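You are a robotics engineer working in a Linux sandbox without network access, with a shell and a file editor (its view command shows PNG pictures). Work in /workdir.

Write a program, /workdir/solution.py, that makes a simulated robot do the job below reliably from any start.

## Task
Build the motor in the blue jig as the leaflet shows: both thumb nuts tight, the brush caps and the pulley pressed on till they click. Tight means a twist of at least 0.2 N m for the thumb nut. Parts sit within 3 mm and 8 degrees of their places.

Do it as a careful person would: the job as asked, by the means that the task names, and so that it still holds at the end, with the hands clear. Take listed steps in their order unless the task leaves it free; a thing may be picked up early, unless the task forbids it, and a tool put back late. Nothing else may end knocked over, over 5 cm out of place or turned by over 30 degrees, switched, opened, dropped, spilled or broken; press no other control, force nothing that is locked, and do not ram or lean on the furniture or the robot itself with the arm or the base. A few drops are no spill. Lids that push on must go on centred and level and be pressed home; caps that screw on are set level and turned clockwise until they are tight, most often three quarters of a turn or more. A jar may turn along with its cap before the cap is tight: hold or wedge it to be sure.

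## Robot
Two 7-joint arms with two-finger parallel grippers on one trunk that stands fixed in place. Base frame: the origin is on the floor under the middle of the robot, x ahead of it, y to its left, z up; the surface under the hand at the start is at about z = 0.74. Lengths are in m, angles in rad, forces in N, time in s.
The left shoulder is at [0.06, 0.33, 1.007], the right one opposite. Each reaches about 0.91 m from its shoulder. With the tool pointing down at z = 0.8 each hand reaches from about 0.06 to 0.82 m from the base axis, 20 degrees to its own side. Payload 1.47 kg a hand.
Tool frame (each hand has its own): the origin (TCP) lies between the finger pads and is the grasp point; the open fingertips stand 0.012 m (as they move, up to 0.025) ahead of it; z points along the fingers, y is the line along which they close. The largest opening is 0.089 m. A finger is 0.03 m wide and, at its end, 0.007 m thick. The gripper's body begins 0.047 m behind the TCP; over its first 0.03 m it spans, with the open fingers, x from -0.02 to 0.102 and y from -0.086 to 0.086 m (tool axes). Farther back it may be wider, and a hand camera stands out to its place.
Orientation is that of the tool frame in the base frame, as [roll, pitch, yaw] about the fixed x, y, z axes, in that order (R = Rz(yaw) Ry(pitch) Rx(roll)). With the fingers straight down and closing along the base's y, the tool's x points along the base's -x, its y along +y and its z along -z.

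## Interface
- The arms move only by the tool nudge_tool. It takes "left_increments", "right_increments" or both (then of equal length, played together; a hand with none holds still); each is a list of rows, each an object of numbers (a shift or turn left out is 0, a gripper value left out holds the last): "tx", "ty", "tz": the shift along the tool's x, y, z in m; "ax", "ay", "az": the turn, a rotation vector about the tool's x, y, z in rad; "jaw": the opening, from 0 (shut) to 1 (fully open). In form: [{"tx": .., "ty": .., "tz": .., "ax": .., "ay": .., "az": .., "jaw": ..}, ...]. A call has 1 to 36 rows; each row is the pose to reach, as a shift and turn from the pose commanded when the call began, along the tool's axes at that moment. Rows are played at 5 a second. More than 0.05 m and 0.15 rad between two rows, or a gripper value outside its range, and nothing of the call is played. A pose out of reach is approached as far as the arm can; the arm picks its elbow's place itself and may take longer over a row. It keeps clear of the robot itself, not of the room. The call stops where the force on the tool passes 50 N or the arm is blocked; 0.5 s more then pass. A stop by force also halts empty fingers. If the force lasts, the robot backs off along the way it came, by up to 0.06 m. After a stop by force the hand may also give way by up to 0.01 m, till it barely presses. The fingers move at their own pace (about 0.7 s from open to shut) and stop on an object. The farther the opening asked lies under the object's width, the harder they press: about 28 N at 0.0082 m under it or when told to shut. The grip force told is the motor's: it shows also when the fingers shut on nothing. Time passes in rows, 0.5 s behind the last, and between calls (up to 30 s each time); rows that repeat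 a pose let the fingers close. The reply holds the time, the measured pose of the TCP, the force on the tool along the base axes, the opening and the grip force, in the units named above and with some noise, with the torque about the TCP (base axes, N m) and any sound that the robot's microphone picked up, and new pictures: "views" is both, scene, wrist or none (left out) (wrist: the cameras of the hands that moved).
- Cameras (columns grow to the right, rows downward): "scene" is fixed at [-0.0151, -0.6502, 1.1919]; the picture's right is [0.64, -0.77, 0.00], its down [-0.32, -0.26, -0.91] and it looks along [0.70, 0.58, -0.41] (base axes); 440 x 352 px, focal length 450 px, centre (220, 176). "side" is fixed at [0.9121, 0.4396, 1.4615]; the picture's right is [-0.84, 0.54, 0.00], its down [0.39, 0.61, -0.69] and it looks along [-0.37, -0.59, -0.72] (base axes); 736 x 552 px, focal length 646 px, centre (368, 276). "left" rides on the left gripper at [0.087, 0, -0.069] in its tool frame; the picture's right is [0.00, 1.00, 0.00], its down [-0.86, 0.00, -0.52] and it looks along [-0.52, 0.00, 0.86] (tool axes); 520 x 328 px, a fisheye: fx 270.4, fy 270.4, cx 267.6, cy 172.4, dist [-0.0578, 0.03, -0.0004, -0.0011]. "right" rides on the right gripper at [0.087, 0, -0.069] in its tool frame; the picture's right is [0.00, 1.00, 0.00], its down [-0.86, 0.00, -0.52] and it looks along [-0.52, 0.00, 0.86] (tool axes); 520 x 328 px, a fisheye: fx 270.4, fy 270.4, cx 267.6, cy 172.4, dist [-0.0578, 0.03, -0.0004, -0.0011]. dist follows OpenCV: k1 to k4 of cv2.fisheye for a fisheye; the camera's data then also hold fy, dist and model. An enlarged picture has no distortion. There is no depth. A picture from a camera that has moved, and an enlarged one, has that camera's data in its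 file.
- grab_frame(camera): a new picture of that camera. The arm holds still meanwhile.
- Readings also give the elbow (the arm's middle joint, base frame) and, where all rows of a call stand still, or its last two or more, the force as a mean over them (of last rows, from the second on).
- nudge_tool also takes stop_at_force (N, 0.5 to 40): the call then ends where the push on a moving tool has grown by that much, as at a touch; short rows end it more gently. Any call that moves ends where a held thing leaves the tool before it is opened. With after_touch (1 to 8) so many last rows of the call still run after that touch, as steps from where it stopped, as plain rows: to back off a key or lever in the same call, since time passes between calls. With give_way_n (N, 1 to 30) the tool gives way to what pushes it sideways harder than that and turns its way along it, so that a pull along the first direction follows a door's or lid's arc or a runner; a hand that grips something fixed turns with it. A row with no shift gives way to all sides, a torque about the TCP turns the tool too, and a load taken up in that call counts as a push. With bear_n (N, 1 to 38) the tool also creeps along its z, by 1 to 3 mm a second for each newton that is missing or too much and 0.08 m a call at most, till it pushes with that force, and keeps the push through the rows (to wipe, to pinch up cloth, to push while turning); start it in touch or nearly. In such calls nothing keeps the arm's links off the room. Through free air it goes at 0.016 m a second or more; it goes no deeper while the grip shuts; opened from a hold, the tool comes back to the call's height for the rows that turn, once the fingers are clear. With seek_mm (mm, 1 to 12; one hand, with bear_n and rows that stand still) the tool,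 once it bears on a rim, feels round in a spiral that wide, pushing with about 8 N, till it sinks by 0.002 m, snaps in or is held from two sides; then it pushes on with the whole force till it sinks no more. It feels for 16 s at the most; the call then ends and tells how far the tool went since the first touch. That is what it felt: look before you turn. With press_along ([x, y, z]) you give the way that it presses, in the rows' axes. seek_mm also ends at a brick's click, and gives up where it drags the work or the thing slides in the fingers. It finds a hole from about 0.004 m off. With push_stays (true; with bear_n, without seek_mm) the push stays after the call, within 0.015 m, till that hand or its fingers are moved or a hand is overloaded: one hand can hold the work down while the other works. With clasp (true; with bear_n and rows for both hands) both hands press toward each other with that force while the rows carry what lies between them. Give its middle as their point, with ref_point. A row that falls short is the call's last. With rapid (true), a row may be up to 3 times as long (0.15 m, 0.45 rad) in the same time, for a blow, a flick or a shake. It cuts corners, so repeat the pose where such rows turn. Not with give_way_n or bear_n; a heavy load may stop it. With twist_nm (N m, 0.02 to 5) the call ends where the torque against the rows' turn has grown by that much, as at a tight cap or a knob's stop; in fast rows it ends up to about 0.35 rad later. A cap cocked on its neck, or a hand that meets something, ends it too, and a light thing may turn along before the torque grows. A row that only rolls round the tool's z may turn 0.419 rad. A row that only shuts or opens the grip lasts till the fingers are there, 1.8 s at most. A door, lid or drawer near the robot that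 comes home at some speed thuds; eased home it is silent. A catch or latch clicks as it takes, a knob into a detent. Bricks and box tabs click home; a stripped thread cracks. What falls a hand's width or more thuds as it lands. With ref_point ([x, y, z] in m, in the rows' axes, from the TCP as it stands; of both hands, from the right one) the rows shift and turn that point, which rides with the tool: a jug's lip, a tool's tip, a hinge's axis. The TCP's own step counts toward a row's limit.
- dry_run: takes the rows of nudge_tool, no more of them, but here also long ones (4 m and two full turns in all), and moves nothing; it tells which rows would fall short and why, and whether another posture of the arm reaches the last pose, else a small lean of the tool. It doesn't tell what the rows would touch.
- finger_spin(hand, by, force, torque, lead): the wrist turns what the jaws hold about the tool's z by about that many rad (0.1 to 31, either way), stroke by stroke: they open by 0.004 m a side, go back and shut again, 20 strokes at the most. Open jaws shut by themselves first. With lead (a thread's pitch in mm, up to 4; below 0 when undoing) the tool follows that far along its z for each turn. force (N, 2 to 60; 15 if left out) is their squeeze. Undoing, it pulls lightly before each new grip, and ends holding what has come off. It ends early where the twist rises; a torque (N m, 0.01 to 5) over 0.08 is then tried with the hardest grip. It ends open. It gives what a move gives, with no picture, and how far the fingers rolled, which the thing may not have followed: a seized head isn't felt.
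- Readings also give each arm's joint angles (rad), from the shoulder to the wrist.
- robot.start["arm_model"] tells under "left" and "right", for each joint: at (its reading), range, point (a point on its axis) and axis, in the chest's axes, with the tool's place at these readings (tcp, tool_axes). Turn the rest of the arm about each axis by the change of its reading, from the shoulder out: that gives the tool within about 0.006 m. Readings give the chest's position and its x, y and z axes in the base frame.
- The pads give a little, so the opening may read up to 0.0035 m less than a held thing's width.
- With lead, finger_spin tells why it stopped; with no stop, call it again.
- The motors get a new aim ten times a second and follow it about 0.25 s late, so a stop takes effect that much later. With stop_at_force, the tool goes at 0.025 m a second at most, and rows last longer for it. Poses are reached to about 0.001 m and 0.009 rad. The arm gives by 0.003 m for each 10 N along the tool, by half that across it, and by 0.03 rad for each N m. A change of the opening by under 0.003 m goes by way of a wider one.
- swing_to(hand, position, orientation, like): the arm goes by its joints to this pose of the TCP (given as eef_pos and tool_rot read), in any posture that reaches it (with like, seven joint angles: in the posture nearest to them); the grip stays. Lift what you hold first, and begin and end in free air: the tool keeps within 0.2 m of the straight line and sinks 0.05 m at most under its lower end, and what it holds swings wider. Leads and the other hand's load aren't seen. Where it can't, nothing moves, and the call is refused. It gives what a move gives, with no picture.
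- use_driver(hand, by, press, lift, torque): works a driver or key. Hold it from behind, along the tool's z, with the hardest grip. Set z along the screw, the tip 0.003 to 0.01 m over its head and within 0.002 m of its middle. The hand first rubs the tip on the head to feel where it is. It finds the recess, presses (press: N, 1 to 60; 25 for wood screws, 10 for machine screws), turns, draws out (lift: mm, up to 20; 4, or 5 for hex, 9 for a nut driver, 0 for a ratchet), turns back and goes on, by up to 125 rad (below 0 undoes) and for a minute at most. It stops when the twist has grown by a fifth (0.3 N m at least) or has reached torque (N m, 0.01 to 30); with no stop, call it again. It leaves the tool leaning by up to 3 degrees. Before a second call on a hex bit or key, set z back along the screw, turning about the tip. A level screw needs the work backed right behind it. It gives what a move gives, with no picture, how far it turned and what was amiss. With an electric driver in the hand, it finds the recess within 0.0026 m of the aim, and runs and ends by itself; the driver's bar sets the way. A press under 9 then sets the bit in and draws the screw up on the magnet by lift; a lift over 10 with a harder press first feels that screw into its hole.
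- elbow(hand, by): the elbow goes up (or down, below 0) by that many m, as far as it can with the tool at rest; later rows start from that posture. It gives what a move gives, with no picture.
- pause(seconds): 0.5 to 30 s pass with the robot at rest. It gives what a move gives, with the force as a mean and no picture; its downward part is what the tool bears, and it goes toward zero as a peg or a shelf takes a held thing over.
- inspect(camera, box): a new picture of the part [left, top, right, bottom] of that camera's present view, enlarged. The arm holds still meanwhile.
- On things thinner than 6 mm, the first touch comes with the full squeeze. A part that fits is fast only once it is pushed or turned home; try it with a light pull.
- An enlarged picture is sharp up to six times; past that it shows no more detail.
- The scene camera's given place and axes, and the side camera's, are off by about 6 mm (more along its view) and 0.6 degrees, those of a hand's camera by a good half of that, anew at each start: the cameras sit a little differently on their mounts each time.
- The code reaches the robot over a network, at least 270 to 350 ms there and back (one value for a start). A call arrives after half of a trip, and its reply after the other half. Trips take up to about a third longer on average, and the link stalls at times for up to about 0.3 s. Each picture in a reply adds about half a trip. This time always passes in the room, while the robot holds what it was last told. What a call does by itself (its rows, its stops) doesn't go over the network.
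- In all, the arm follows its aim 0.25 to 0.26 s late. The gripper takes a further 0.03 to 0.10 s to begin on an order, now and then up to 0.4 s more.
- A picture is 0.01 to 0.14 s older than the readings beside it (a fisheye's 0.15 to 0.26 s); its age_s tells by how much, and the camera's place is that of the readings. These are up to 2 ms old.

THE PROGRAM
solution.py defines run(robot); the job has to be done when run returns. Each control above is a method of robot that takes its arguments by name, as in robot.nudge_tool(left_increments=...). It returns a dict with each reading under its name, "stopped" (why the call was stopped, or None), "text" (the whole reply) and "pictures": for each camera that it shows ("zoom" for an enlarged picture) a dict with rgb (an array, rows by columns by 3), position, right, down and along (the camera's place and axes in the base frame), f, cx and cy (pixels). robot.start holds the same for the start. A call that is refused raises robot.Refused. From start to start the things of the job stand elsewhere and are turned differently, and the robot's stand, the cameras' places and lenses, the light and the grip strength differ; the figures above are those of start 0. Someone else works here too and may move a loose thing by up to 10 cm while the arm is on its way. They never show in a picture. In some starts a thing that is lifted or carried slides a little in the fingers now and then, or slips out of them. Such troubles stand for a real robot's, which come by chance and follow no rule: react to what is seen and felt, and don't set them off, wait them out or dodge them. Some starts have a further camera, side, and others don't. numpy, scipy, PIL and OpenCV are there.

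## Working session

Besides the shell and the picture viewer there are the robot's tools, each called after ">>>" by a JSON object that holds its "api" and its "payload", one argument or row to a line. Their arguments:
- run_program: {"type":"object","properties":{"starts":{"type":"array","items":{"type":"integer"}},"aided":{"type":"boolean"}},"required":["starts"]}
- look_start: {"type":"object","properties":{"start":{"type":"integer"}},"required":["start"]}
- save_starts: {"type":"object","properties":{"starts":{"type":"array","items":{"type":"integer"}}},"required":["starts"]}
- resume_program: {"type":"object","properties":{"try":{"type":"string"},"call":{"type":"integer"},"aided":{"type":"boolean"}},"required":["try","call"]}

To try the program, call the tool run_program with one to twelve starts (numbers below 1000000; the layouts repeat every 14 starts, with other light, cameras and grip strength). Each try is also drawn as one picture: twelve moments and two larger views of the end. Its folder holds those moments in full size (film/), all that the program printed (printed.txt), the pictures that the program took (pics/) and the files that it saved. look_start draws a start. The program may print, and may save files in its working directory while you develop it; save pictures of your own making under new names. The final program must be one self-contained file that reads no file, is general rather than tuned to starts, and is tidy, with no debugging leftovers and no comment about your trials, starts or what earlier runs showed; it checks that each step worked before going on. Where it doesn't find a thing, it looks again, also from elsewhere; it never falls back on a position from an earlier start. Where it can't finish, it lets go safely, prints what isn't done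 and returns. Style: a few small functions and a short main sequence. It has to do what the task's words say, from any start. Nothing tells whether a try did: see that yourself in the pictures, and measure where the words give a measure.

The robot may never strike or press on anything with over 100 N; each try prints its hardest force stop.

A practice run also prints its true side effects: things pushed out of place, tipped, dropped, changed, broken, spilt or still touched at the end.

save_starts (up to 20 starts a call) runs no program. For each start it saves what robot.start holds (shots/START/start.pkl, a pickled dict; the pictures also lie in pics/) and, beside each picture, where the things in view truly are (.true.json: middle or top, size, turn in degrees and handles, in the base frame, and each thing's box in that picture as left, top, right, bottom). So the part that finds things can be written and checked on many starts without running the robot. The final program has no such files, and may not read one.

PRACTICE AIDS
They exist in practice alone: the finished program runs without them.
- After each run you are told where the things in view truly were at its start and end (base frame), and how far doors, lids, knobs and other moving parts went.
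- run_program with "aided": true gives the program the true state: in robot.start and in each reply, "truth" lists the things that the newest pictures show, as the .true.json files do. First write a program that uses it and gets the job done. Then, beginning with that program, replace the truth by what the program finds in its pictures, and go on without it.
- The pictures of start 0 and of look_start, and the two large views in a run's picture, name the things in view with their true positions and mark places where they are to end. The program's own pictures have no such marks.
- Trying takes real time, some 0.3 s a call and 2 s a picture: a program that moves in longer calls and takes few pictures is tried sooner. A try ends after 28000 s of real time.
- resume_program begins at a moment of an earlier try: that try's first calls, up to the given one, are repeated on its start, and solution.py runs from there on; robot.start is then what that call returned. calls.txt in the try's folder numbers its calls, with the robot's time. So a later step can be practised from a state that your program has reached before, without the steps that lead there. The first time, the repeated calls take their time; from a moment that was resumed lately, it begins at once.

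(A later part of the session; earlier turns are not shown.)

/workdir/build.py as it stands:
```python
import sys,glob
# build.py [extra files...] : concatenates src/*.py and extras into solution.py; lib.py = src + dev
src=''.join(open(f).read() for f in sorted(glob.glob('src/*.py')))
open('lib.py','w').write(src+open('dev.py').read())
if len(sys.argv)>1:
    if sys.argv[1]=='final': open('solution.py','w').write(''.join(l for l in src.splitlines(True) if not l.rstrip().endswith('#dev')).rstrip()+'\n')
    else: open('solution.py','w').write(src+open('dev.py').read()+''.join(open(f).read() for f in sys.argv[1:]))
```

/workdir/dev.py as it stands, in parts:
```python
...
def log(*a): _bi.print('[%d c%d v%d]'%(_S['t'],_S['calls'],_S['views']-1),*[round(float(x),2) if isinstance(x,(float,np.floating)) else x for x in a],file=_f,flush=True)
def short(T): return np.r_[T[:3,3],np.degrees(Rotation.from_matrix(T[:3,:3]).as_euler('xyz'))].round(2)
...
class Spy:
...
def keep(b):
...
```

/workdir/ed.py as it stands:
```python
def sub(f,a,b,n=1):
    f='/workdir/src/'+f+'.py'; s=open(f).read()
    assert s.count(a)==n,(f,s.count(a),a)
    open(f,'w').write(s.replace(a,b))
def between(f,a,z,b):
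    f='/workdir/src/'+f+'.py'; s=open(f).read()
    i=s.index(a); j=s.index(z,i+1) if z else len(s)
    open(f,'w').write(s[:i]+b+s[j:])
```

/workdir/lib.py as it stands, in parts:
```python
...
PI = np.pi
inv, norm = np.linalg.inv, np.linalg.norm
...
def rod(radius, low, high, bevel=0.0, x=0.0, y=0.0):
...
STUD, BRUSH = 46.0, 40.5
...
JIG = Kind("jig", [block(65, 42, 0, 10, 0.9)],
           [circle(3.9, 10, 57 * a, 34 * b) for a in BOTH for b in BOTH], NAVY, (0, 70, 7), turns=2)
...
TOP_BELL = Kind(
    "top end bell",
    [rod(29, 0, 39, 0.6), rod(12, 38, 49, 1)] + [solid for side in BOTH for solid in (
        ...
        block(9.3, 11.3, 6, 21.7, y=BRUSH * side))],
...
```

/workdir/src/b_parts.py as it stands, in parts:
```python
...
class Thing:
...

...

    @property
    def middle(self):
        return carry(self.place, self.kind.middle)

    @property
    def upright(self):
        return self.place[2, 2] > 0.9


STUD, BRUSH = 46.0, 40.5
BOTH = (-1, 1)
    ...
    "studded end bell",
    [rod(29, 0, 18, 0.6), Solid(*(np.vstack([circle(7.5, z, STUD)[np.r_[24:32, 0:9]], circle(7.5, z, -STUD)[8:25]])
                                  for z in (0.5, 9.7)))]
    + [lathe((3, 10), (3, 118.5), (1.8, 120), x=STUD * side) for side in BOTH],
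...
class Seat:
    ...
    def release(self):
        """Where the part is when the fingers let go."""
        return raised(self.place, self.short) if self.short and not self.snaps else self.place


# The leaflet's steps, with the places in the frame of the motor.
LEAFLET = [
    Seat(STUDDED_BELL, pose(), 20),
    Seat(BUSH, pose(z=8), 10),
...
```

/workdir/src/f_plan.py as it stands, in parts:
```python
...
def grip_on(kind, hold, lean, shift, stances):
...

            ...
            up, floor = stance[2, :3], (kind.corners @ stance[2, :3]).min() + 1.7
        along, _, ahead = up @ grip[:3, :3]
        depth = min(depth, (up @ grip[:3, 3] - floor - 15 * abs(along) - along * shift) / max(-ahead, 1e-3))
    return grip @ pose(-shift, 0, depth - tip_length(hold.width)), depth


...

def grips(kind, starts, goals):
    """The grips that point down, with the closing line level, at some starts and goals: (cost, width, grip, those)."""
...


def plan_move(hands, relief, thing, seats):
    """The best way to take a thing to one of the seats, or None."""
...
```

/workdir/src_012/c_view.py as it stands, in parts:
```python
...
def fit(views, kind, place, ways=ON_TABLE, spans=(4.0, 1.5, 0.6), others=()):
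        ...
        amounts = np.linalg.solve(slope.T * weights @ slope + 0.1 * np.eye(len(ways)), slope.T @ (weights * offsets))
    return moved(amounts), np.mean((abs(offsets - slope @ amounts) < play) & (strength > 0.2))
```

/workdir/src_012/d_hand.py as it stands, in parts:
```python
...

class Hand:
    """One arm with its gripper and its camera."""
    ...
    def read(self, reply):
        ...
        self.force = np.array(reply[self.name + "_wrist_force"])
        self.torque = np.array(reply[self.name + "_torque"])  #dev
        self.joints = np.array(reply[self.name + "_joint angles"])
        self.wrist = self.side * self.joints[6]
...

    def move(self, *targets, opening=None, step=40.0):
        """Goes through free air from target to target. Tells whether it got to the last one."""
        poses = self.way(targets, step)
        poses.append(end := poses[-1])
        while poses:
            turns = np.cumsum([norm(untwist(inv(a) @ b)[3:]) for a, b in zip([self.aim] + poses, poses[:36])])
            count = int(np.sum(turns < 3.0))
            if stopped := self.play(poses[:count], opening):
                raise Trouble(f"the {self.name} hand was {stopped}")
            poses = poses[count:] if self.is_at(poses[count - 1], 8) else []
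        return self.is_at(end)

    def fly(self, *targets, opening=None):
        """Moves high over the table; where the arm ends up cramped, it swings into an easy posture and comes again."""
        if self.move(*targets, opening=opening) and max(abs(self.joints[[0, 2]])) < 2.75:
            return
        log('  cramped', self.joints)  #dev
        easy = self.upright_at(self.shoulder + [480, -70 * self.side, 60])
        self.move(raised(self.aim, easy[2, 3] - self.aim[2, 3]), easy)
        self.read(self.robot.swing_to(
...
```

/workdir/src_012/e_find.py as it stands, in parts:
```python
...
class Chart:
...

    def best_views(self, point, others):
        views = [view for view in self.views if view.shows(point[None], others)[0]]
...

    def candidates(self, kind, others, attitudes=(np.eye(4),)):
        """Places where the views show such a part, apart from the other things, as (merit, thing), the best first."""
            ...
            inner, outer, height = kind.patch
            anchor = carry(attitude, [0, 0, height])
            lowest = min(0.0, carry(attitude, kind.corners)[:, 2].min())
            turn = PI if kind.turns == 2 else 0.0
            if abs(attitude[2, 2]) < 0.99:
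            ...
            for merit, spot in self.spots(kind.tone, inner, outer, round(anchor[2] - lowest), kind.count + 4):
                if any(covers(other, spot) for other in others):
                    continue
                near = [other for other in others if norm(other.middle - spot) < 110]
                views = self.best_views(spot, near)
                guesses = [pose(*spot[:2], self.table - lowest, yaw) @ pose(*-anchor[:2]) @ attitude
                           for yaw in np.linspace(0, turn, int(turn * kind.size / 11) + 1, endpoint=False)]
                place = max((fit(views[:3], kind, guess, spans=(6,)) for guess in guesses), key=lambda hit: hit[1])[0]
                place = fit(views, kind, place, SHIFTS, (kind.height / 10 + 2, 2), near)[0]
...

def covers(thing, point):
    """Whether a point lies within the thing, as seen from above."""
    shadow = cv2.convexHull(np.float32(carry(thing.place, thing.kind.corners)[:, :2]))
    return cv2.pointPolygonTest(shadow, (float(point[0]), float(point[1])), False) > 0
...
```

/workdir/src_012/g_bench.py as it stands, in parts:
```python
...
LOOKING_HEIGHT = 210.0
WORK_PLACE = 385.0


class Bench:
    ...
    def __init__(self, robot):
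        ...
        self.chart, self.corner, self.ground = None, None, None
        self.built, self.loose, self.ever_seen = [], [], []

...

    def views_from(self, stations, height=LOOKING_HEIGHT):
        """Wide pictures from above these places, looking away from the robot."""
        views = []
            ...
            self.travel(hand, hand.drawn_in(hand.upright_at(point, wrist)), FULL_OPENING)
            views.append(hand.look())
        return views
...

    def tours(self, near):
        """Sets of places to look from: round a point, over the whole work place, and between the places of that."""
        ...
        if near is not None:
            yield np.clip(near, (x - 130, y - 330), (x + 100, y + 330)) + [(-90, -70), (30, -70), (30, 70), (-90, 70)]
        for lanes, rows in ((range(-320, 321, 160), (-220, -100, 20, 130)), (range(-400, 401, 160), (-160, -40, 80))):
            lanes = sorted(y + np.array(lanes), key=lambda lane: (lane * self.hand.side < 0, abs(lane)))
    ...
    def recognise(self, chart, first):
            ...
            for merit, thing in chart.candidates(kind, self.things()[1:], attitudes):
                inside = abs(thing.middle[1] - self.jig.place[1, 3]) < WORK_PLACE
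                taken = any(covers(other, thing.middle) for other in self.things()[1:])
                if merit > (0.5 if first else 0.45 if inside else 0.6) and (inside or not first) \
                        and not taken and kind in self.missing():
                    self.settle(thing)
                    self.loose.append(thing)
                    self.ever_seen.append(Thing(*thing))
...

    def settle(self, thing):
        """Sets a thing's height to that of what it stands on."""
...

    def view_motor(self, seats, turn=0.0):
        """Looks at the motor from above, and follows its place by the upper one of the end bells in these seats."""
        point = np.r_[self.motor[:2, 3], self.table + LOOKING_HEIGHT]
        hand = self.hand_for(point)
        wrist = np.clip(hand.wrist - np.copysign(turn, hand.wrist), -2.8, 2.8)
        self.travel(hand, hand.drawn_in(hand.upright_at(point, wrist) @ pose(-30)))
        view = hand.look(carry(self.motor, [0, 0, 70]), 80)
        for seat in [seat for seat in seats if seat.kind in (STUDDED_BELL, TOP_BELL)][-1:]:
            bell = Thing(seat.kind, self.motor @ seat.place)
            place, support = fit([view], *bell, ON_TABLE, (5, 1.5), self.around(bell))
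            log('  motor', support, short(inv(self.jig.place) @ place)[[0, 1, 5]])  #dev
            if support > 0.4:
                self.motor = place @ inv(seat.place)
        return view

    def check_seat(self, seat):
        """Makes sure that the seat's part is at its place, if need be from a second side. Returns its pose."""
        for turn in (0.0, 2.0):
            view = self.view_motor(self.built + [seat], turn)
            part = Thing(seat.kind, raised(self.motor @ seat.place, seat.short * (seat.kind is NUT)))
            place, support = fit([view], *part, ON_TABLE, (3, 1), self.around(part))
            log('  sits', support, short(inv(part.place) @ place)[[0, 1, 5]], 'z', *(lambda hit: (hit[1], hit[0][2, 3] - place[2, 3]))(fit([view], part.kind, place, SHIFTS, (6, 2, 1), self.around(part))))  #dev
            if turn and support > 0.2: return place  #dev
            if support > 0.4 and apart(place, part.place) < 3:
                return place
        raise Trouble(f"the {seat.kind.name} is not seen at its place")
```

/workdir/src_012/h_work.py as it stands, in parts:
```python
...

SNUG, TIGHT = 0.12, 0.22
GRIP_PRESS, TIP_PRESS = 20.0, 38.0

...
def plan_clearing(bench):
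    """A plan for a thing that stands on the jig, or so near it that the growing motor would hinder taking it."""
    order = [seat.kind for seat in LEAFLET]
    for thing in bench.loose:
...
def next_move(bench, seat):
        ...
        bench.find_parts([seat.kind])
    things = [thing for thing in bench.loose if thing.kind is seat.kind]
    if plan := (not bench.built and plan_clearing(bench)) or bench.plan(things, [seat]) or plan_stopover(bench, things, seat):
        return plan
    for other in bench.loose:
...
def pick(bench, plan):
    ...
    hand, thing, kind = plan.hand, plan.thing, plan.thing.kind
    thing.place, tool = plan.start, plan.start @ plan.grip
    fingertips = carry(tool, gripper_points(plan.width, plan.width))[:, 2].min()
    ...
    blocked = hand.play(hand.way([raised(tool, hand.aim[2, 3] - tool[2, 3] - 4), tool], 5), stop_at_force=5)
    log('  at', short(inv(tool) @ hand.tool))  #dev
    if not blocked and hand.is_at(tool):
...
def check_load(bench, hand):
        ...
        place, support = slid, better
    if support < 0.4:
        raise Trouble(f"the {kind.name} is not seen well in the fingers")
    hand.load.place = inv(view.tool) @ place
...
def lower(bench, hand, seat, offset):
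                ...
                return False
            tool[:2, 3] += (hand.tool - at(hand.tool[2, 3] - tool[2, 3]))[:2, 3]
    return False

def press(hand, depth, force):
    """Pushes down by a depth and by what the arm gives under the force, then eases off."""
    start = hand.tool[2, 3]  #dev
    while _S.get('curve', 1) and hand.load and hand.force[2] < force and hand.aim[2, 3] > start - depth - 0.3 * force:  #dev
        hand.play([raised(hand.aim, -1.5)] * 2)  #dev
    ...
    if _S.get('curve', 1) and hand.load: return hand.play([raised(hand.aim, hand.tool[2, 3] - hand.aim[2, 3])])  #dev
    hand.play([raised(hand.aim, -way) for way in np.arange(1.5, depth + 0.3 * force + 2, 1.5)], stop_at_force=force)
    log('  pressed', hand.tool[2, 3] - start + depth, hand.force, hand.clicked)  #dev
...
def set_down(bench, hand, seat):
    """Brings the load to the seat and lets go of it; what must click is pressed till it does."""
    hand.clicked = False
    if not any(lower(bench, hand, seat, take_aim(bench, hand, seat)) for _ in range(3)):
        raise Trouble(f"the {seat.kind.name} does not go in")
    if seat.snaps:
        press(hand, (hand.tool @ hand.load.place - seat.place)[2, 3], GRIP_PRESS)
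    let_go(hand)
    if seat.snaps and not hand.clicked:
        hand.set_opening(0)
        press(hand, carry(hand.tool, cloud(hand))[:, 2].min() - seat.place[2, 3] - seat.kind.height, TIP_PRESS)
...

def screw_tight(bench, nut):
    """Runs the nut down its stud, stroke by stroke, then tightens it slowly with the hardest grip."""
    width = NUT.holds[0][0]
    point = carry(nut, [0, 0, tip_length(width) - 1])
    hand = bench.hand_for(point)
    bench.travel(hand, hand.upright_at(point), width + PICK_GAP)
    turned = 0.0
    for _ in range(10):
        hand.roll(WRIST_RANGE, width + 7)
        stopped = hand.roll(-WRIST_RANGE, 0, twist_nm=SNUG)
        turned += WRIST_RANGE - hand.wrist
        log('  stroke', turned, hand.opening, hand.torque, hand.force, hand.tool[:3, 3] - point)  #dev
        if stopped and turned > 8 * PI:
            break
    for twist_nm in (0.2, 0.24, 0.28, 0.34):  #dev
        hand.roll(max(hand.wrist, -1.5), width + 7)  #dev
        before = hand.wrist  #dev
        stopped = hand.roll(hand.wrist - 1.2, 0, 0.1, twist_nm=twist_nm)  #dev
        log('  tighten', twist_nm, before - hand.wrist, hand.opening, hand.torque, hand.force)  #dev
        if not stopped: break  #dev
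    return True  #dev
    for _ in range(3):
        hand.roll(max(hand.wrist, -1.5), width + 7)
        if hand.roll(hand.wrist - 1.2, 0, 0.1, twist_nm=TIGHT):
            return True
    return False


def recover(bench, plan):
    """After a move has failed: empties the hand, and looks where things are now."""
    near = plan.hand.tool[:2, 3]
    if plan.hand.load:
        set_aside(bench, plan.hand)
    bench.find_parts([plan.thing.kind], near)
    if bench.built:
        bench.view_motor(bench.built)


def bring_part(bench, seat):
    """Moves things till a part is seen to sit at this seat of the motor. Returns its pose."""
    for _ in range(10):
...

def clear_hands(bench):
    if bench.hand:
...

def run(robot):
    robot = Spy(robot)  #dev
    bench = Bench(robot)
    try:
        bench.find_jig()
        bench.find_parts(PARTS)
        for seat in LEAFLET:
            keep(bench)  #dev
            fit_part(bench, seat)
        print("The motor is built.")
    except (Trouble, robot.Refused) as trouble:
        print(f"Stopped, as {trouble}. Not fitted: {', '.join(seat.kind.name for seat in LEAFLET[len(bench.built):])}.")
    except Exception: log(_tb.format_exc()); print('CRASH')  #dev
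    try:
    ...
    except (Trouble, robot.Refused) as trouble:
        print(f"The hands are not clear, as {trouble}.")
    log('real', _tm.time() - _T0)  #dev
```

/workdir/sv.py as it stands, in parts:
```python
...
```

```bash
cd /workdir; cat > t.py <<'E'
from ed import *
sub('b_parts','''    [rod(29, 0, 18, 0.6), Solid(*(np.vstack([circle(7.5, z, STUD)[np.r_[24:32, 0:9]], circle(7.5, z, -STUD)[8:25]])
                                  for z in (0.5, 9.7)))]''','''    [rod(29, 0.6, 17.4), Solid(*(np.vstack([circle(7.5, z, STUD)[np.r_[24:32, 0:9]], circle(7.5, z, -STUD)[8:25]])
                                 for z in (0.5, 9.7)))]''')
# ---- hand
between('d_hand','    def move(self','    def fly(','''    def move(self, *targets, opening=None, step=40.0):
        """Goes through free air from target to target. Tells whether it got to the last one."""
        poses = self.way(targets, step)
        poses.append(poses[-1])
        while poses:
            turns = np.cumsum([norm(untwist(inv(a) @ b)[3:]) for a, b in zip([self.aim] + poses, poses[:36])])
            count = int(np.sum(turns < 3.0))
            end = poses[count - 1]
            if stopped := self.play(poses[:count], opening):
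                raise Trouble(f"the {self.name} hand was {stopped}")
            if not self.is_at(end): log('  miss', short(inv(end) @ self.tool))  #dev
            if self.is_at(end, 20) and not self.is_at(end):
                self.play([end] * 2)
            if not self.is_at(end):
                return False
            poses = poses[count:]
        return True

''')
sub('d_hand','''        self.torque = np.array(reply[self.name + "_torque"])  #dev
''','''        self.torque, self.squeeze = np.array(reply[self.name + "_torque"]), reply.get(self.name + "_grip_force")  #dev
''')
sub('d_hand','''class Hand:''','''def backed_off(tool, height):
    """The pose, raised by a height in the plane of the pads."""
    up = np.array([0.0, 0.0, 1.0]) - tool[2, 1] * tool[:3, 1]
    return pose(*height * up / up[2]) @ tool


class Hand:''')
# ---- plan
between('f_plan','def grips(','def plan_move','''def suited(seats, turn):
    """Those of the seats at which a hand, so turned against the part, points down with its closing line most level."""
    slopes = [(abs(up[1]), seat) for seat in seats if -(up := seat.place[2] @ turn)[2] > np.cos(seat.most_lean)]
    least = min([slope for slope, _ in slopes] + [0.45])
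    return [seat for slope, seat in slopes if slope < least + 0.05]


def grips(kind, starts, goals):
    """The grips that suit some of the starts and some of the goals, as (cost, width, grip, those starts and goals)."""
    for lean, hold in itertools.product(LEANS, kind.holds):
        turn = pose(yaw=hold.yaw, pitch=-lean, roll=PI)
        ends = suited(starts, turn), suited(goals, turn)
        if all(ends):
            stances = [min((seat.place for seat in end), key=lambda place: place[2] @ turn[:, 2]) for end in ends]
            ups = np.array([stance[2] @ turn for stance in stances])
            tilts = np.arccos(np.minimum(1.0, -ups[:, 2]))
            cost = sum(2.5 * tilts + tilts ** 4 + 10 * abs(ups[:, 1]))
            for shift in (0, 7, -7, 10, -10, 12, -12)[:7 if max(tilts) > 0.3 else 5]:
                grip, depth = grip_on(kind, hold, lean, shift, stances)
                if depth > 0.5:
                    yield cost + abs(shift) / 8 + 3 - 6 * depth / (hold.high - hold.low), hold.width, grip, ends


''')
sub('f_plan','''        along, _, ahead = up @ grip[:3, :3]
        depth = min(depth, (up @ grip[:3, 3] - floor - 15 * abs(along) - along * shift) / max(-ahead, 1e-3))''','''        along, across, ahead = up @ grip[:3, :3]
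        corner = 15 * abs(along) + along * shift + (hold.width / 2 + 12) * abs(across)
        depth = min(depth, (up @ grip[:3, 3] - floor - corner) / max(-ahead, 1e-3))''')
# ---- find
between('e_find','    def best_views(','    def candidates','''    def best_views(self, point, others, size):
        """The nearest views that show a point, and have all within a size of it in the picture."""
        surroundings = point + 0.7 * size * np.vstack([np.eye(3), -np.eye(3)])
        views = [view for view in self.views
                 if view.frames(view.project(surroundings)).all() and view.shows(point[None], others)[0]]
        return sorted(views, key=lambda view: -view.scale(point))[:5]

    def denies(self, thing, others):
        """Whether the views show well that the thing is not at its place."""
        views = [view for view in self.best_views(thing.middle, others, thing.kind.size)
                 if view.scale(thing.middle) > 0.75]
        return len(views) > 1 and fit(views, *thing, ON_TABLE, (3, 1), others)[1] < 0.45

''')
sub('e_find','''                if any(covers(other, spot) for other in others):
                    continue
                near = [other for other in others if norm(other.middle - spot) < 110]
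                views = self.best_views(spot, near)
''','''                near = [other for other in others if norm(other.middle - spot) < 110]
                views = self.best_views(spot, near, kind.size)
                if len(views) < 2 or any(covers(other, spot) for other in others):
                    continue
''')
sub('e_find','''

def covers(''','''
    def fallen(self, kind, others):
        """The best guess, as (support, thing), for a part that may lie at any height and lean on other things."""
        inner, outer, height = kind.patch
        alike = [other for other in others if other.kind is kind]
        levels = {level: max((merit for merit, spot in self.spots(kind.tone, inner, outer, level + height, 3)
                              if not any(covers(other, spot) for other in alike)), default=0.0)
                  for level in range(10, 121, 10)}
        found = []
        for level in [0] + sorted(levels, key=levels.get)[-2:]:
            attitudes = [raised(attitude, level) for attitude in [pose()] + kind.toppled]
            for _, thing in self.candidates(kind, alike, attitudes)[:3]:
                place, support = fit_leaning(self.views, *thing, others)
                log('   lean', kind.name, level, support, short(place))  #dev
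                found.append((support, Thing(kind, place)))
        return max(found, key=lambda hit: hit[0], default=(0.0, None))


def covers(''')
sub('e_find','''            anchor = carry(attitude, [0, 0, height])
            lowest = min(0.0, carry(attitude, kind.corners)[:, 2].min())
''','''            anchor = carry(attitude, [0, 0, height])
            lowest = min(0.0, (kind.corners @ attitude[2, :3]).min())
''')
sub('c_view','''(strength > 0.2))

''','''(strength > 0.2))


def fit_leaning(views, kind, place, others):
    """The same for a part that may lean any way."""
    hits = []
    for share in (0.0, 0.15, 0.45):
        guess = place
        for span in (share * kind.size + 2, share * kind.size / 3 + 1):
            lever = guess[:3, 2] * (kind.middle[2] - kind.patch[2]) / kind.size
            turns = np.array([[*np.cross(axis, lever), *axis] for axis in guess[:3, :3].T])
            guess = fit(views, kind, fit(views, kind, guess, turns, (span,), others)[0], SHIFTS, (4,), others)[0]
        hits.append(fit(views, kind, guess, np.eye(6), (2.5, 1.2, 0.6), others))
    return max(hits, key=lambda hit: hit[1])

''')
# ---- bench
sub('g_bench','WORK_PLACE = 385.0\n','WORK_PLACE = 385.0\nSTATIONS = np.array([(-90, -70), (30, -70), (30, 70), (-90, 70)])\n')
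sub('g_bench','self.built, self.loose, self.ever_seen = [], [], []','self.built, self.loose, self.ever_seen, self.not_there = [], [], [], []')
sub('g_bench','''    def views_from(self, stations, height=LOOKING_HEIGHT):
        """Wide pictures from above these places, looking away from the robot."""''','''    def views_from(self, stations, height=LOOKING_HEIGHT, target=None):
        """Pictures from above these places, looking away from the robot: wide ones, or enlarged round a target."""''')
sub('g_bench','views.append(hand.look())','views.append(hand.look(target, 110))')
sub('g_bench','''    def tours(self, near):''','''    def stations_round(self, point):
        return np.clip(point[:2], *self.jig.place[:2, 3] + [(-130, -330), (100, 330)]) + STATIONS

    def tours(self, near):''')
between('g_bench','            yield np.clip(near','        for lanes, rows','            yield self.stations_round(near)\n')
between('g_bench','                inside = abs','                    self.settle','''                inside = abs(thing.middle[1] - self.jig.place[1, 3]) < WORK_PLACE
                needed = (0.5 if inside else np.inf) if first else (0.45 if inside else 0.6)
                taken = any(covers(other, thing.middle) for other in self.things()[1:])
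                refuted = sum(thing.matches(other, 8, 0.3) for other in self.not_there) > 1
                if merit > needed and not taken and not refuted and kind in self.missing():
''')
sub('g_bench','''    def settle(self''','''    def find_fallen(self, kind, point):
        """Looks for a part under the point where it left the fingers. Returns it, or None."""
        views = self.views_from(self.stations_round(point), target=np.r_[point[:2], self.table + 40])
        others = [other for other in self.things() if norm(other.middle[:2] - point[:2]) < 180]
        support, thing = Chart(views, self.table, point[:2] - 110, point[:2] + 110).fallen(kind, others)
        log('  fallen', support, thing and short(thing.place))  #dev
        return thing if support > 0.45 else None

    def settle(self''')
between('g_bench','    def view_motor',None,'''    def view_motor(self, seats, turn=0.0):
        """Looks at the motor with the parts in these seats, and follows its place by its studs while they show."""
        point = np.r_[self.motor[:2, 3], self.table + LOOKING_HEIGHT]
        hand = self.hand_for(point)
        wrist = np.clip(hand.wrist - np.copysign(turn, hand.wrist), -2.8, 2.8)
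        self.travel(hand, hand.drawn_in(hand.upright_at(point, wrist) @ pose(-30)))
        view = hand.look(carry(self.motor, [0, 0, 70]), 80)
        places = {seat.kind: seat.place for seat in seats}
        kind, offset = (TOP_BELL, places[TOP_BELL]) if NUT in places else (STUD_TIPS, pose())
        mark = Thing(kind, self.motor @ offset)
        place, support = fit([view], *mark, ON_TABLE, (5, 1.5), self.around(mark) if NUT in places else ())
        log('  motor', support, short(inv(self.jig.place) @ place)[[0, 1, 5]])  #dev
        if support > 0.45:
            self.motor = place @ inv(offset)
        return view

    def check_seat(self, seat):
        """Makes sure that the seat's part is at its place, if need be from a second side. Returns its pose."""
        for turn in (0.0, 2.0):
            view = self.view_motor(self.built + [seat], turn)
            part = seat.filled(self.motor)
            place, support = fit([view], *part, ON_TABLE, (3, 1), self.around(part))
            log('  sits', support, short(inv(part.place) @ place)[[0, 1, 5]])  #dev
            if support > 0.4 and Thing(seat.kind, place).matches(self.goal(seat), 3, 0.12):
                return place
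        raise Trouble(f"the {seat.kind.name} is not seen at its place")

    def goal(self, seat):
        return seat.filled(self.motor if self.built else raised(self.jig.place, JIG.height))


''')
sub('b_parts','''    @property
    def upright(self):
        return self.place[2, 2] > 0.9
''','''    @property
    def upright(self):
        return self.place[2, 2] > 0.9

    def matches(self, other, distance, angle):
        """Whether it is the same kind of thing, within a distance and an angle of a pose that looks like the other's."""
        x, _, z = np.diag(inv(other.place) @ self.place)[:3]
        alike = min(abs(z) if self.kind.reversible else z, abs(x) if self.kind.turns == 2 else 1.0)
        return other.kind is self.kind and norm(other.middle - self.middle) < distance and alike > np.cos(angle)
''')
sub('b_parts','''        return raised(self.place, self.short) if self.short and not self.snaps else self.place
''','''        return raised(self.place, self.short) if self.short and not self.snaps else self.place

    def filled(self, motor):
        """The part as it is once it has been put here; a nut then still has its thread to go."""
        return Thing(self.kind, motor @ (self.release if self.kind is NUT else self.place))
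''')
# ---- work
sub('h_work','SNUG, TIGHT = 0.12, 0.22\n','TIGHT, AMPLY_TIGHT = 0.205, 0.24\n')
sub('h_work','''    things = [thing for thing in bench.loose if thing.kind is seat.kind]
''','''    things = [thing for thing in bench.loose if thing.kind is seat.kind]
    things = [thing for thing in things if covers(bench.jig, thing.middle)] or things
''')
between('h_work','    thing.place, tool = plan.start','    log(\'  at\'','''    thing.place, tool, hand.origin = plan.start, plan.start @ plan.grip, None
    fingertips = carry(tool, gripper_points(plan.width, plan.width))[:, 2].min()
    above = carry(thing.place, kind.corners)[:, 2].max() + 8 - fingertips
    bench.travel(hand, backed_off(tool, above), plan.width + PICK_GAP)
    bench.loose.remove(thing)
    view = hand.look(thing.middle, kind.size + 8)
    place, support = fit([view], *thing, ON_TABLE, (5, 1.2, 0.5), bench.around(thing))
    log('  sight', support, short(inv(plan.start) @ place))  #dev
    if support < 0.5:
        bench.not_there.append(thing)
        raise Trouble(f"the {kind.name} is not where it was")
    thing.place, tool = place, place @ plan.grip
    blocked = hand.play(hand.way([backed_off(tool, above - 4), tool], 5), stop_at_force=5)
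''')
sub('h_work','''    if support < 0.4:
        raise Trouble(f"the {kind.name} is not seen well''','''    if support < 0.55:
        place, support = max((place, support), fit([view], kind, before, ON_TABLE, (8, 2, 0.6)), key=lambda hit: hit[1])
        log('  wide', support, short(inv(before) @ place))  #dev
    if support < 0.4:
        raise Trouble(f"the {kind.name} is not seen well''')
sub('h_work','''            tool[:2, 3] += (hand.tool - at(hand.tool[2, 3] - tool[2, 3]))[:2, 3]
''','''            hand.play([at(hand.tool[2, 3] - tool[2, 3])] * 2)
''')
between('h_work','    start = hand.tool[2, 3]  #dev','    hand.play([raised(hand.aim, -way)','    start = hand.tool[2, 3]  #dev\n')
sub('h_work','''    hand.clicked = False
    if not any(lower''','''    if not any(lower''')
sub('h_work','''    if seat.snaps:
        press(''','''    if seat.snaps and not hand.clicked:
        press(''')
between('h_work','def screw_tight','def clear_hands','''def screw_tight(bench, nut):
    """Runs the nut down its stud, stroke by stroke with the hardest grip. Tells whether the twist showed it tight."""
    width = NUT.holds[0].width
    point = carry(nut, [0, 0, tip_length(width) - 3])
    hand = bench.hand_for(point)
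    bench.travel(hand, hand.upright_at(point), width + PICK_GAP)
    turned = 0.0
    # Fingers that slip before they have twist to spare settle for the twist that is asked.
    for twist_nm in [AMPLY_TIGHT] * 11 + [TIGHT] * 12:
        hand.roll(WRIST_RANGE, width + 7)
        stopped = hand.roll(-WRIST_RANGE, 0, twist_nm=twist_nm)
        turned += WRIST_RANGE - hand.wrist
        if turned > 34 or stopped: log('  stroke', twist_nm, turned, hand.squeeze, hand.torque[2], hand.force, hand.tool[:3, 3] - point)  #dev
        if tight := bool(stopped) and turned > 9 * PI:
            break
    hand.set_opening(width + PICK_GAP)
    return tight


def recover(bench, plan, seat):
    """After a move has failed: empties the hand, and looks where things are now.

    Returns the part's pose if it turns out to sit at the seat.
    """
    hand, kind, point = plan.hand, plan.thing.kind, plan.hand.tool[:3, 3]
    if hand.load:
        set_aside(bench, hand)
    fallen = hand.origin and kind in bench.missing() and bench.find_fallen(kind, point)
    if bench.built:
        bench.view_motor(bench.built)
    else:
        bench.motor = raised(bench.jig.place, JIG.height)
    if fallen and fallen.matches(seat.filled(bench.motor), 3, 0.1) and (hand.clicked or not seat.snaps):
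        bench.view_motor(bench.built + [seat])
        return fallen.place
    if fallen:
        bench.loose.append(fallen)
    else:
        bench.find_parts([kind], point)
    return None


def bring_part(bench, seat):
    """Moves things till a part is seen to sit at this seat of the motor. Returns its pose."""
    unfinished, searches = None, 0
    for _ in range(12):
        try:
            if unfinished and (place := recover(bench, unfinished, seat)) is not None:
                return place
            unfinished = plan = next_move(bench, replace(seat, place=bench.motor @ seat.place))
            if not plan:
                if (searches := searches + 1) > 1:
                    break
                bench.loose = [thing for thing in bench.loose if thing.kind is not seat.kind]
                raise Trouble(f"no {seat.kind.name} was found that a hand can bring to its place")
            log('STEP', plan.thing.kind.name, plan.hand.name, plan.cost, 'grip', short(plan.grip)[[0, 2, 4, 5]], 'from', short(plan.start).round(), 'to', short(plan.goal.place).round(), 'real', round(_tm.time() - _T0))  #dev
            pick(bench, plan)
            set_down(bench, plan.hand, plan.goal)
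            if plan.goal.in_motor:
                return bench.check_seat(seat)
            unfinished = None
        except Trouble as trouble:
            print(f"Looking again, as {trouble}.")
            log('TROUBLE', trouble)  #dev
    raise Trouble(f"the {seat.kind.name} did not get to its place")


def fit_part(bench, seat):
    """One step of the leaflet. Returns what is amiss with the fitted part, if anything."""
    for hand in bench.hands:
        hand.clicked = False
    place = bring_part(bench, seat)
    bench.built.append(seat)
    if seat.snaps and not any(hand.clicked for hand in bench.hands):
        return [f"a {seat.kind.name} has not clicked"]
    if seat.kind is NUT and not screw_tight(bench, place):
        return ["a thumb nut has not come tight"]
    return []


''')
between('h_work','def run(robot)','    except Exception','''def run(robot):
    robot = Spy(robot)  #dev
    bench, amiss = Bench(robot), []
    try:
        bench.find_jig()
        bench.find_parts(PARTS)
        for seat in LEAFLET:
            keep(bench)  #dev
            amiss += fit_part(bench, seat)
    except (Trouble, robot.Refused) as trouble:
        amiss += [str(trouble)] + [f"no {seat.kind.name} is fitted" for seat in LEAFLET[len(bench.built):]]
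''')
sub('h_work','''        print(f"The hands are not clear, as {trouble}.")
''','''        amiss.append(f"the hands are not clear, as {trouble}")
    print(f"Not done: {'; '.join(amiss)}." if amiss else "The motor is built.")
''')
sub('h_work','''amiss += [str(trouble)] + [f"no {seat.kind.name} is fitted" for seat in LEAFLET[len(bench.built):]]''','''amiss += [str(trouble), "still to be fitted: " + ", ".join(seat.kind.name for seat in LEAFLET[len(bench.built):])]''')
sub('h_work',"print('CRASH')  #dev","amiss.append('CRASH')  #dev")
E
python3 t.py && python3 build.py && (OMP_NUM_THREADS=1 python3 mk.py 0 1 2 3 4 5 6 > o1 2>&1 & OMP_NUM_THREADS=1 python3 mk.py 7 8 9 10 11 12 13 > o2 2>&1; wait; cat o1 o2 | cut -c1-250)
```

```text
0 31 missing [] []
1 31 missing [] [('armature', np.float64(0.66), [535.0, -48.0, 749.0, 0.0, 0.0, 0.0])]
2 28 missing [] []
3 33 missing [] []
4 31 missing [] [('pulley', np.float64(0.59), [819.0, 220.0, 739.0, 0.0, 0.0, 0.0])]
5 33 missing [] [('armature', np.float64(0.67), [580.0, 44.0, 750.0, 0.0, 0.0, 0.0])]
6 31 missing [] []
7 34 missing [] [('armature', np.float64(0.53), [737.0, 194.0, 757.0, -34.0, 90.0, 0.0])]
8 31 missing [] []
9 31 missing [] []
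10 30 missing [] [('top end bell', np.float64(0.58), [521.0, -320.0, 739.0, 0.0, 0.0, 45.0]), ('thrust collar', np.float64(0.59), [811.0, -298.0, 739.0, 0.0, 0.0, 0.0])]
11 28 missing [] []
12 33 missing [] []
13 36 missing [] [('thrust collar', np.float64(0.6), [762.0, -112.0, 740.0, 0.0, 0.0, 0.0])]
```

```bash
cd /workdir; (OMP_NUM_THREADS=1 python3 mock.py 0 1 2 3 4 5 6 > o1 2>&1 & OMP_NUM_THREADS=1 python3 mock.py 7 8 9 10 11 12 13 > o2 2>&1; wait; cat o1 o2 | sed -E 's/ +/ /g' | cut -c1-330); cat x_none.py
```

```text
0 cpu 43 t 758 calls 231 pics 96 rmature l 8.5 l40; sleeve l 5.3 l10; il ring l 7.2 l10; rtridge r 8.7 l30; rtridge STOP r 5.7 l30 set()
1 cpu 29 t 753 calls 234 pics 97 rmature STOP l 2.5 l-0; il ring r 6.1 l10; ze bush l 6.0 l10; ush cap r 6.0 l-0; ush cap r 6.5 l-0 set()
2 cpu 21 t 738 calls 233 pics 96 rmature r 5.8 l20; sleeve l 5.4 l10; sleeve l 6.0 l20; il ring l 6.9 l10; ush cap r 6.2 l-0; ush cap STOP r 5.3 l20; ush cap l 5.9 l-0 set()
3 cpu 19 t 753 calls 234 pics 96 rtridge STOP r 1.6 l-0; collar r 7.4 l-0; il ring l 7.4 l20; ush cap r 5.8 l-0; ush cap l 5.6 l-0 set()
4 cpu 20 t 772 calls 242 pics 99 washer r 6.7 l10; rtridge STOP r 2.2 l-0; ush cap r 5.4 l-0; ush cap r 6.1 l-0; pulley STOP l 5.3 l20 set()
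5 cpu 20 t 715 calls 227 pics 97 rmature STOP l 2.3 l-0; washer l 5.9 l10; umb nut r 6.6 l20; ush cap r 6.6 l-0; ush cap r 6.5 l-0 set()
6 cpu 18 t 708 calls 222 pics 93 il ring l 6.9 l20; ze bush l 6.5 l20; detour; ush cap r 5.7 l-0; ush cap r 8.7 l10 set()
 armature left [-13.16 0. 32.68 -0. -80. 180. ] pick [764.33 211.81 769.67 180. -10. 33.67] 0.7539525189604461 put [349.21 98.34 769.67 180. -10. -30. ] 0.1517743041911297
 armature right [-13.25 0. 80.21 180. -70. 0. ] pick [390.37 74.57 769.76 180. 20. -30. ] -1.4096115436694783 put [550.86 -94.83 839.53 180. -70. 0.02] -0.44644267317344477
7 cpu 55 t 757 calls 238 pics 99 rmature STOP l 2.5 l80; rmature r 7.9 l70; sleeve l 5.4 l10; sleeve l 5.1 l10; rtridge STOP r 3.4 l-0; ush cap r 6.1 l-0; ush cap r 8.1 l10 set()
8 cpu 20 t 714 calls 223 pics 93 sleeve r 6.6 l10; sleeve l 7.1 l10; il ring l 7.1 l10; washer r 6.0 l10; ush cap r 6.0 l-0; ush cap r 7.0 l-0 set()
9 cpu 17 t 730 calls 226 pics 93 il ring l 7.1 l20; ze bush r 5.1 l-0; washer r 6.6 l10; rtridge l 8.6 l20; ush cap r 5.2 l-0; ush cap r 5.1 l-0 set()
10 cpu 18 t 715 calls 227 pics 96 collar r 7.5 l20; sleeve r 6.3 l20; sleeve r 6.7 l20; il ring l 9.4 l30; ze bush r 6.3 l20; rtridge STOP r 4.1 l-0; ush cap r 5.9 l-0 set()
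11 cpu 21 t 763 calls 238 pics 99 collar l 5.6 l-0; sleeve r 6.3 l20; sleeve l 5.4 l-0; il ring l 6.6 l10; rtridge STOP r 2.0 l-0; rtridge STOP r 3.7 l-10; ush cap r 6.5 l-0 set()
 brush cartridge left [ -0. -9.4 39.56 180. -50. 90. ] pick [731.58 19.44 778.93 180. -50. -75.34] -0.8817513553277281 put [407.86 54.07 778.93 180. -50. -30. ] 0.14689064659795292
12 cpu 21 t 776 calls 241 pics 99 rmature l 5.9 l20; sleeve l 5.4 l10; sleeve l 5.2 l10; il ring r 8.5 l30; rtridge STOP l 9.4 l50; ush cap r 5.9 l-0; ush cap STOP r 6.2 l30; ush cap l 5.1 l-0 set()
13 cpu 20 t 767 calls 238 pics 96 washer STOP r 2.0 l-0; collar r 7.8 l-10; il ring l 6.1 l10; ush cap r 5.9 l-0; ush cap r 6.4 l-0 set()
```

```bash
cd /workdir; cat > x_drop.py <<'E'

# ---- development: the first steps only, each with one part let go on the way
_STEPS=5; _DROP=range(5)
_run0,_pick0=run,pick
def run(robot):
    global pick
    rng=np.random.default_rng(int(robot.start['pictures']['scene']['rgb'].sum())); D=dict(left=None,done=set())
    del LEAFLET[_STEPS:]
    def pick(b,p):
        D['left']=None; _pick0(b,p); n=len(b.built)
        if n in _DROP and n not in D['done'] and p.goal.in_motor and p.thing.upright:
            D['done'].add(n); D.update(left=int(rng.integers(2,32)),w=p.width,calls=0)
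    class R:
        start,Refused=robot.start,robot.Refused
        def __getattr__(s,n): return getattr(robot,n)
        def nudge_tool(s,**k):
            key=[q for q in k if q.endswith('increments')][0]; rows=k[key]
            if D['left'] is not None and len(k)==1:
                D['calls']+=1
                if D['left']<len(rows) or D['calls']>=2:
                    i=min(D['left'],len(rows)-2,32); D['left']=None
                    k[key]=rows[:i]+[dict(r,jaw=min(1,(D['w']+14)/88.7)) for r in rows[i:i+2]]+[dict(rows[i+1],jaw=0)]*2
                    log('DROP row',i,'of',len(rows),'call',D['calls'])
                else: D['left']-=len(rows)
            return robot.nudge_tool(**k)
    _run0(R())
E
sed -i 's/order = \[seat.kind for seat in LEAFLET\]/order = [seat.kind for seat in LEAFLET]/' src/h_work.py; python3 build.py x_drop.py; python3 -c "import ast;ast.parse(open('solution.py').read())"
```

```text
(no output)
```

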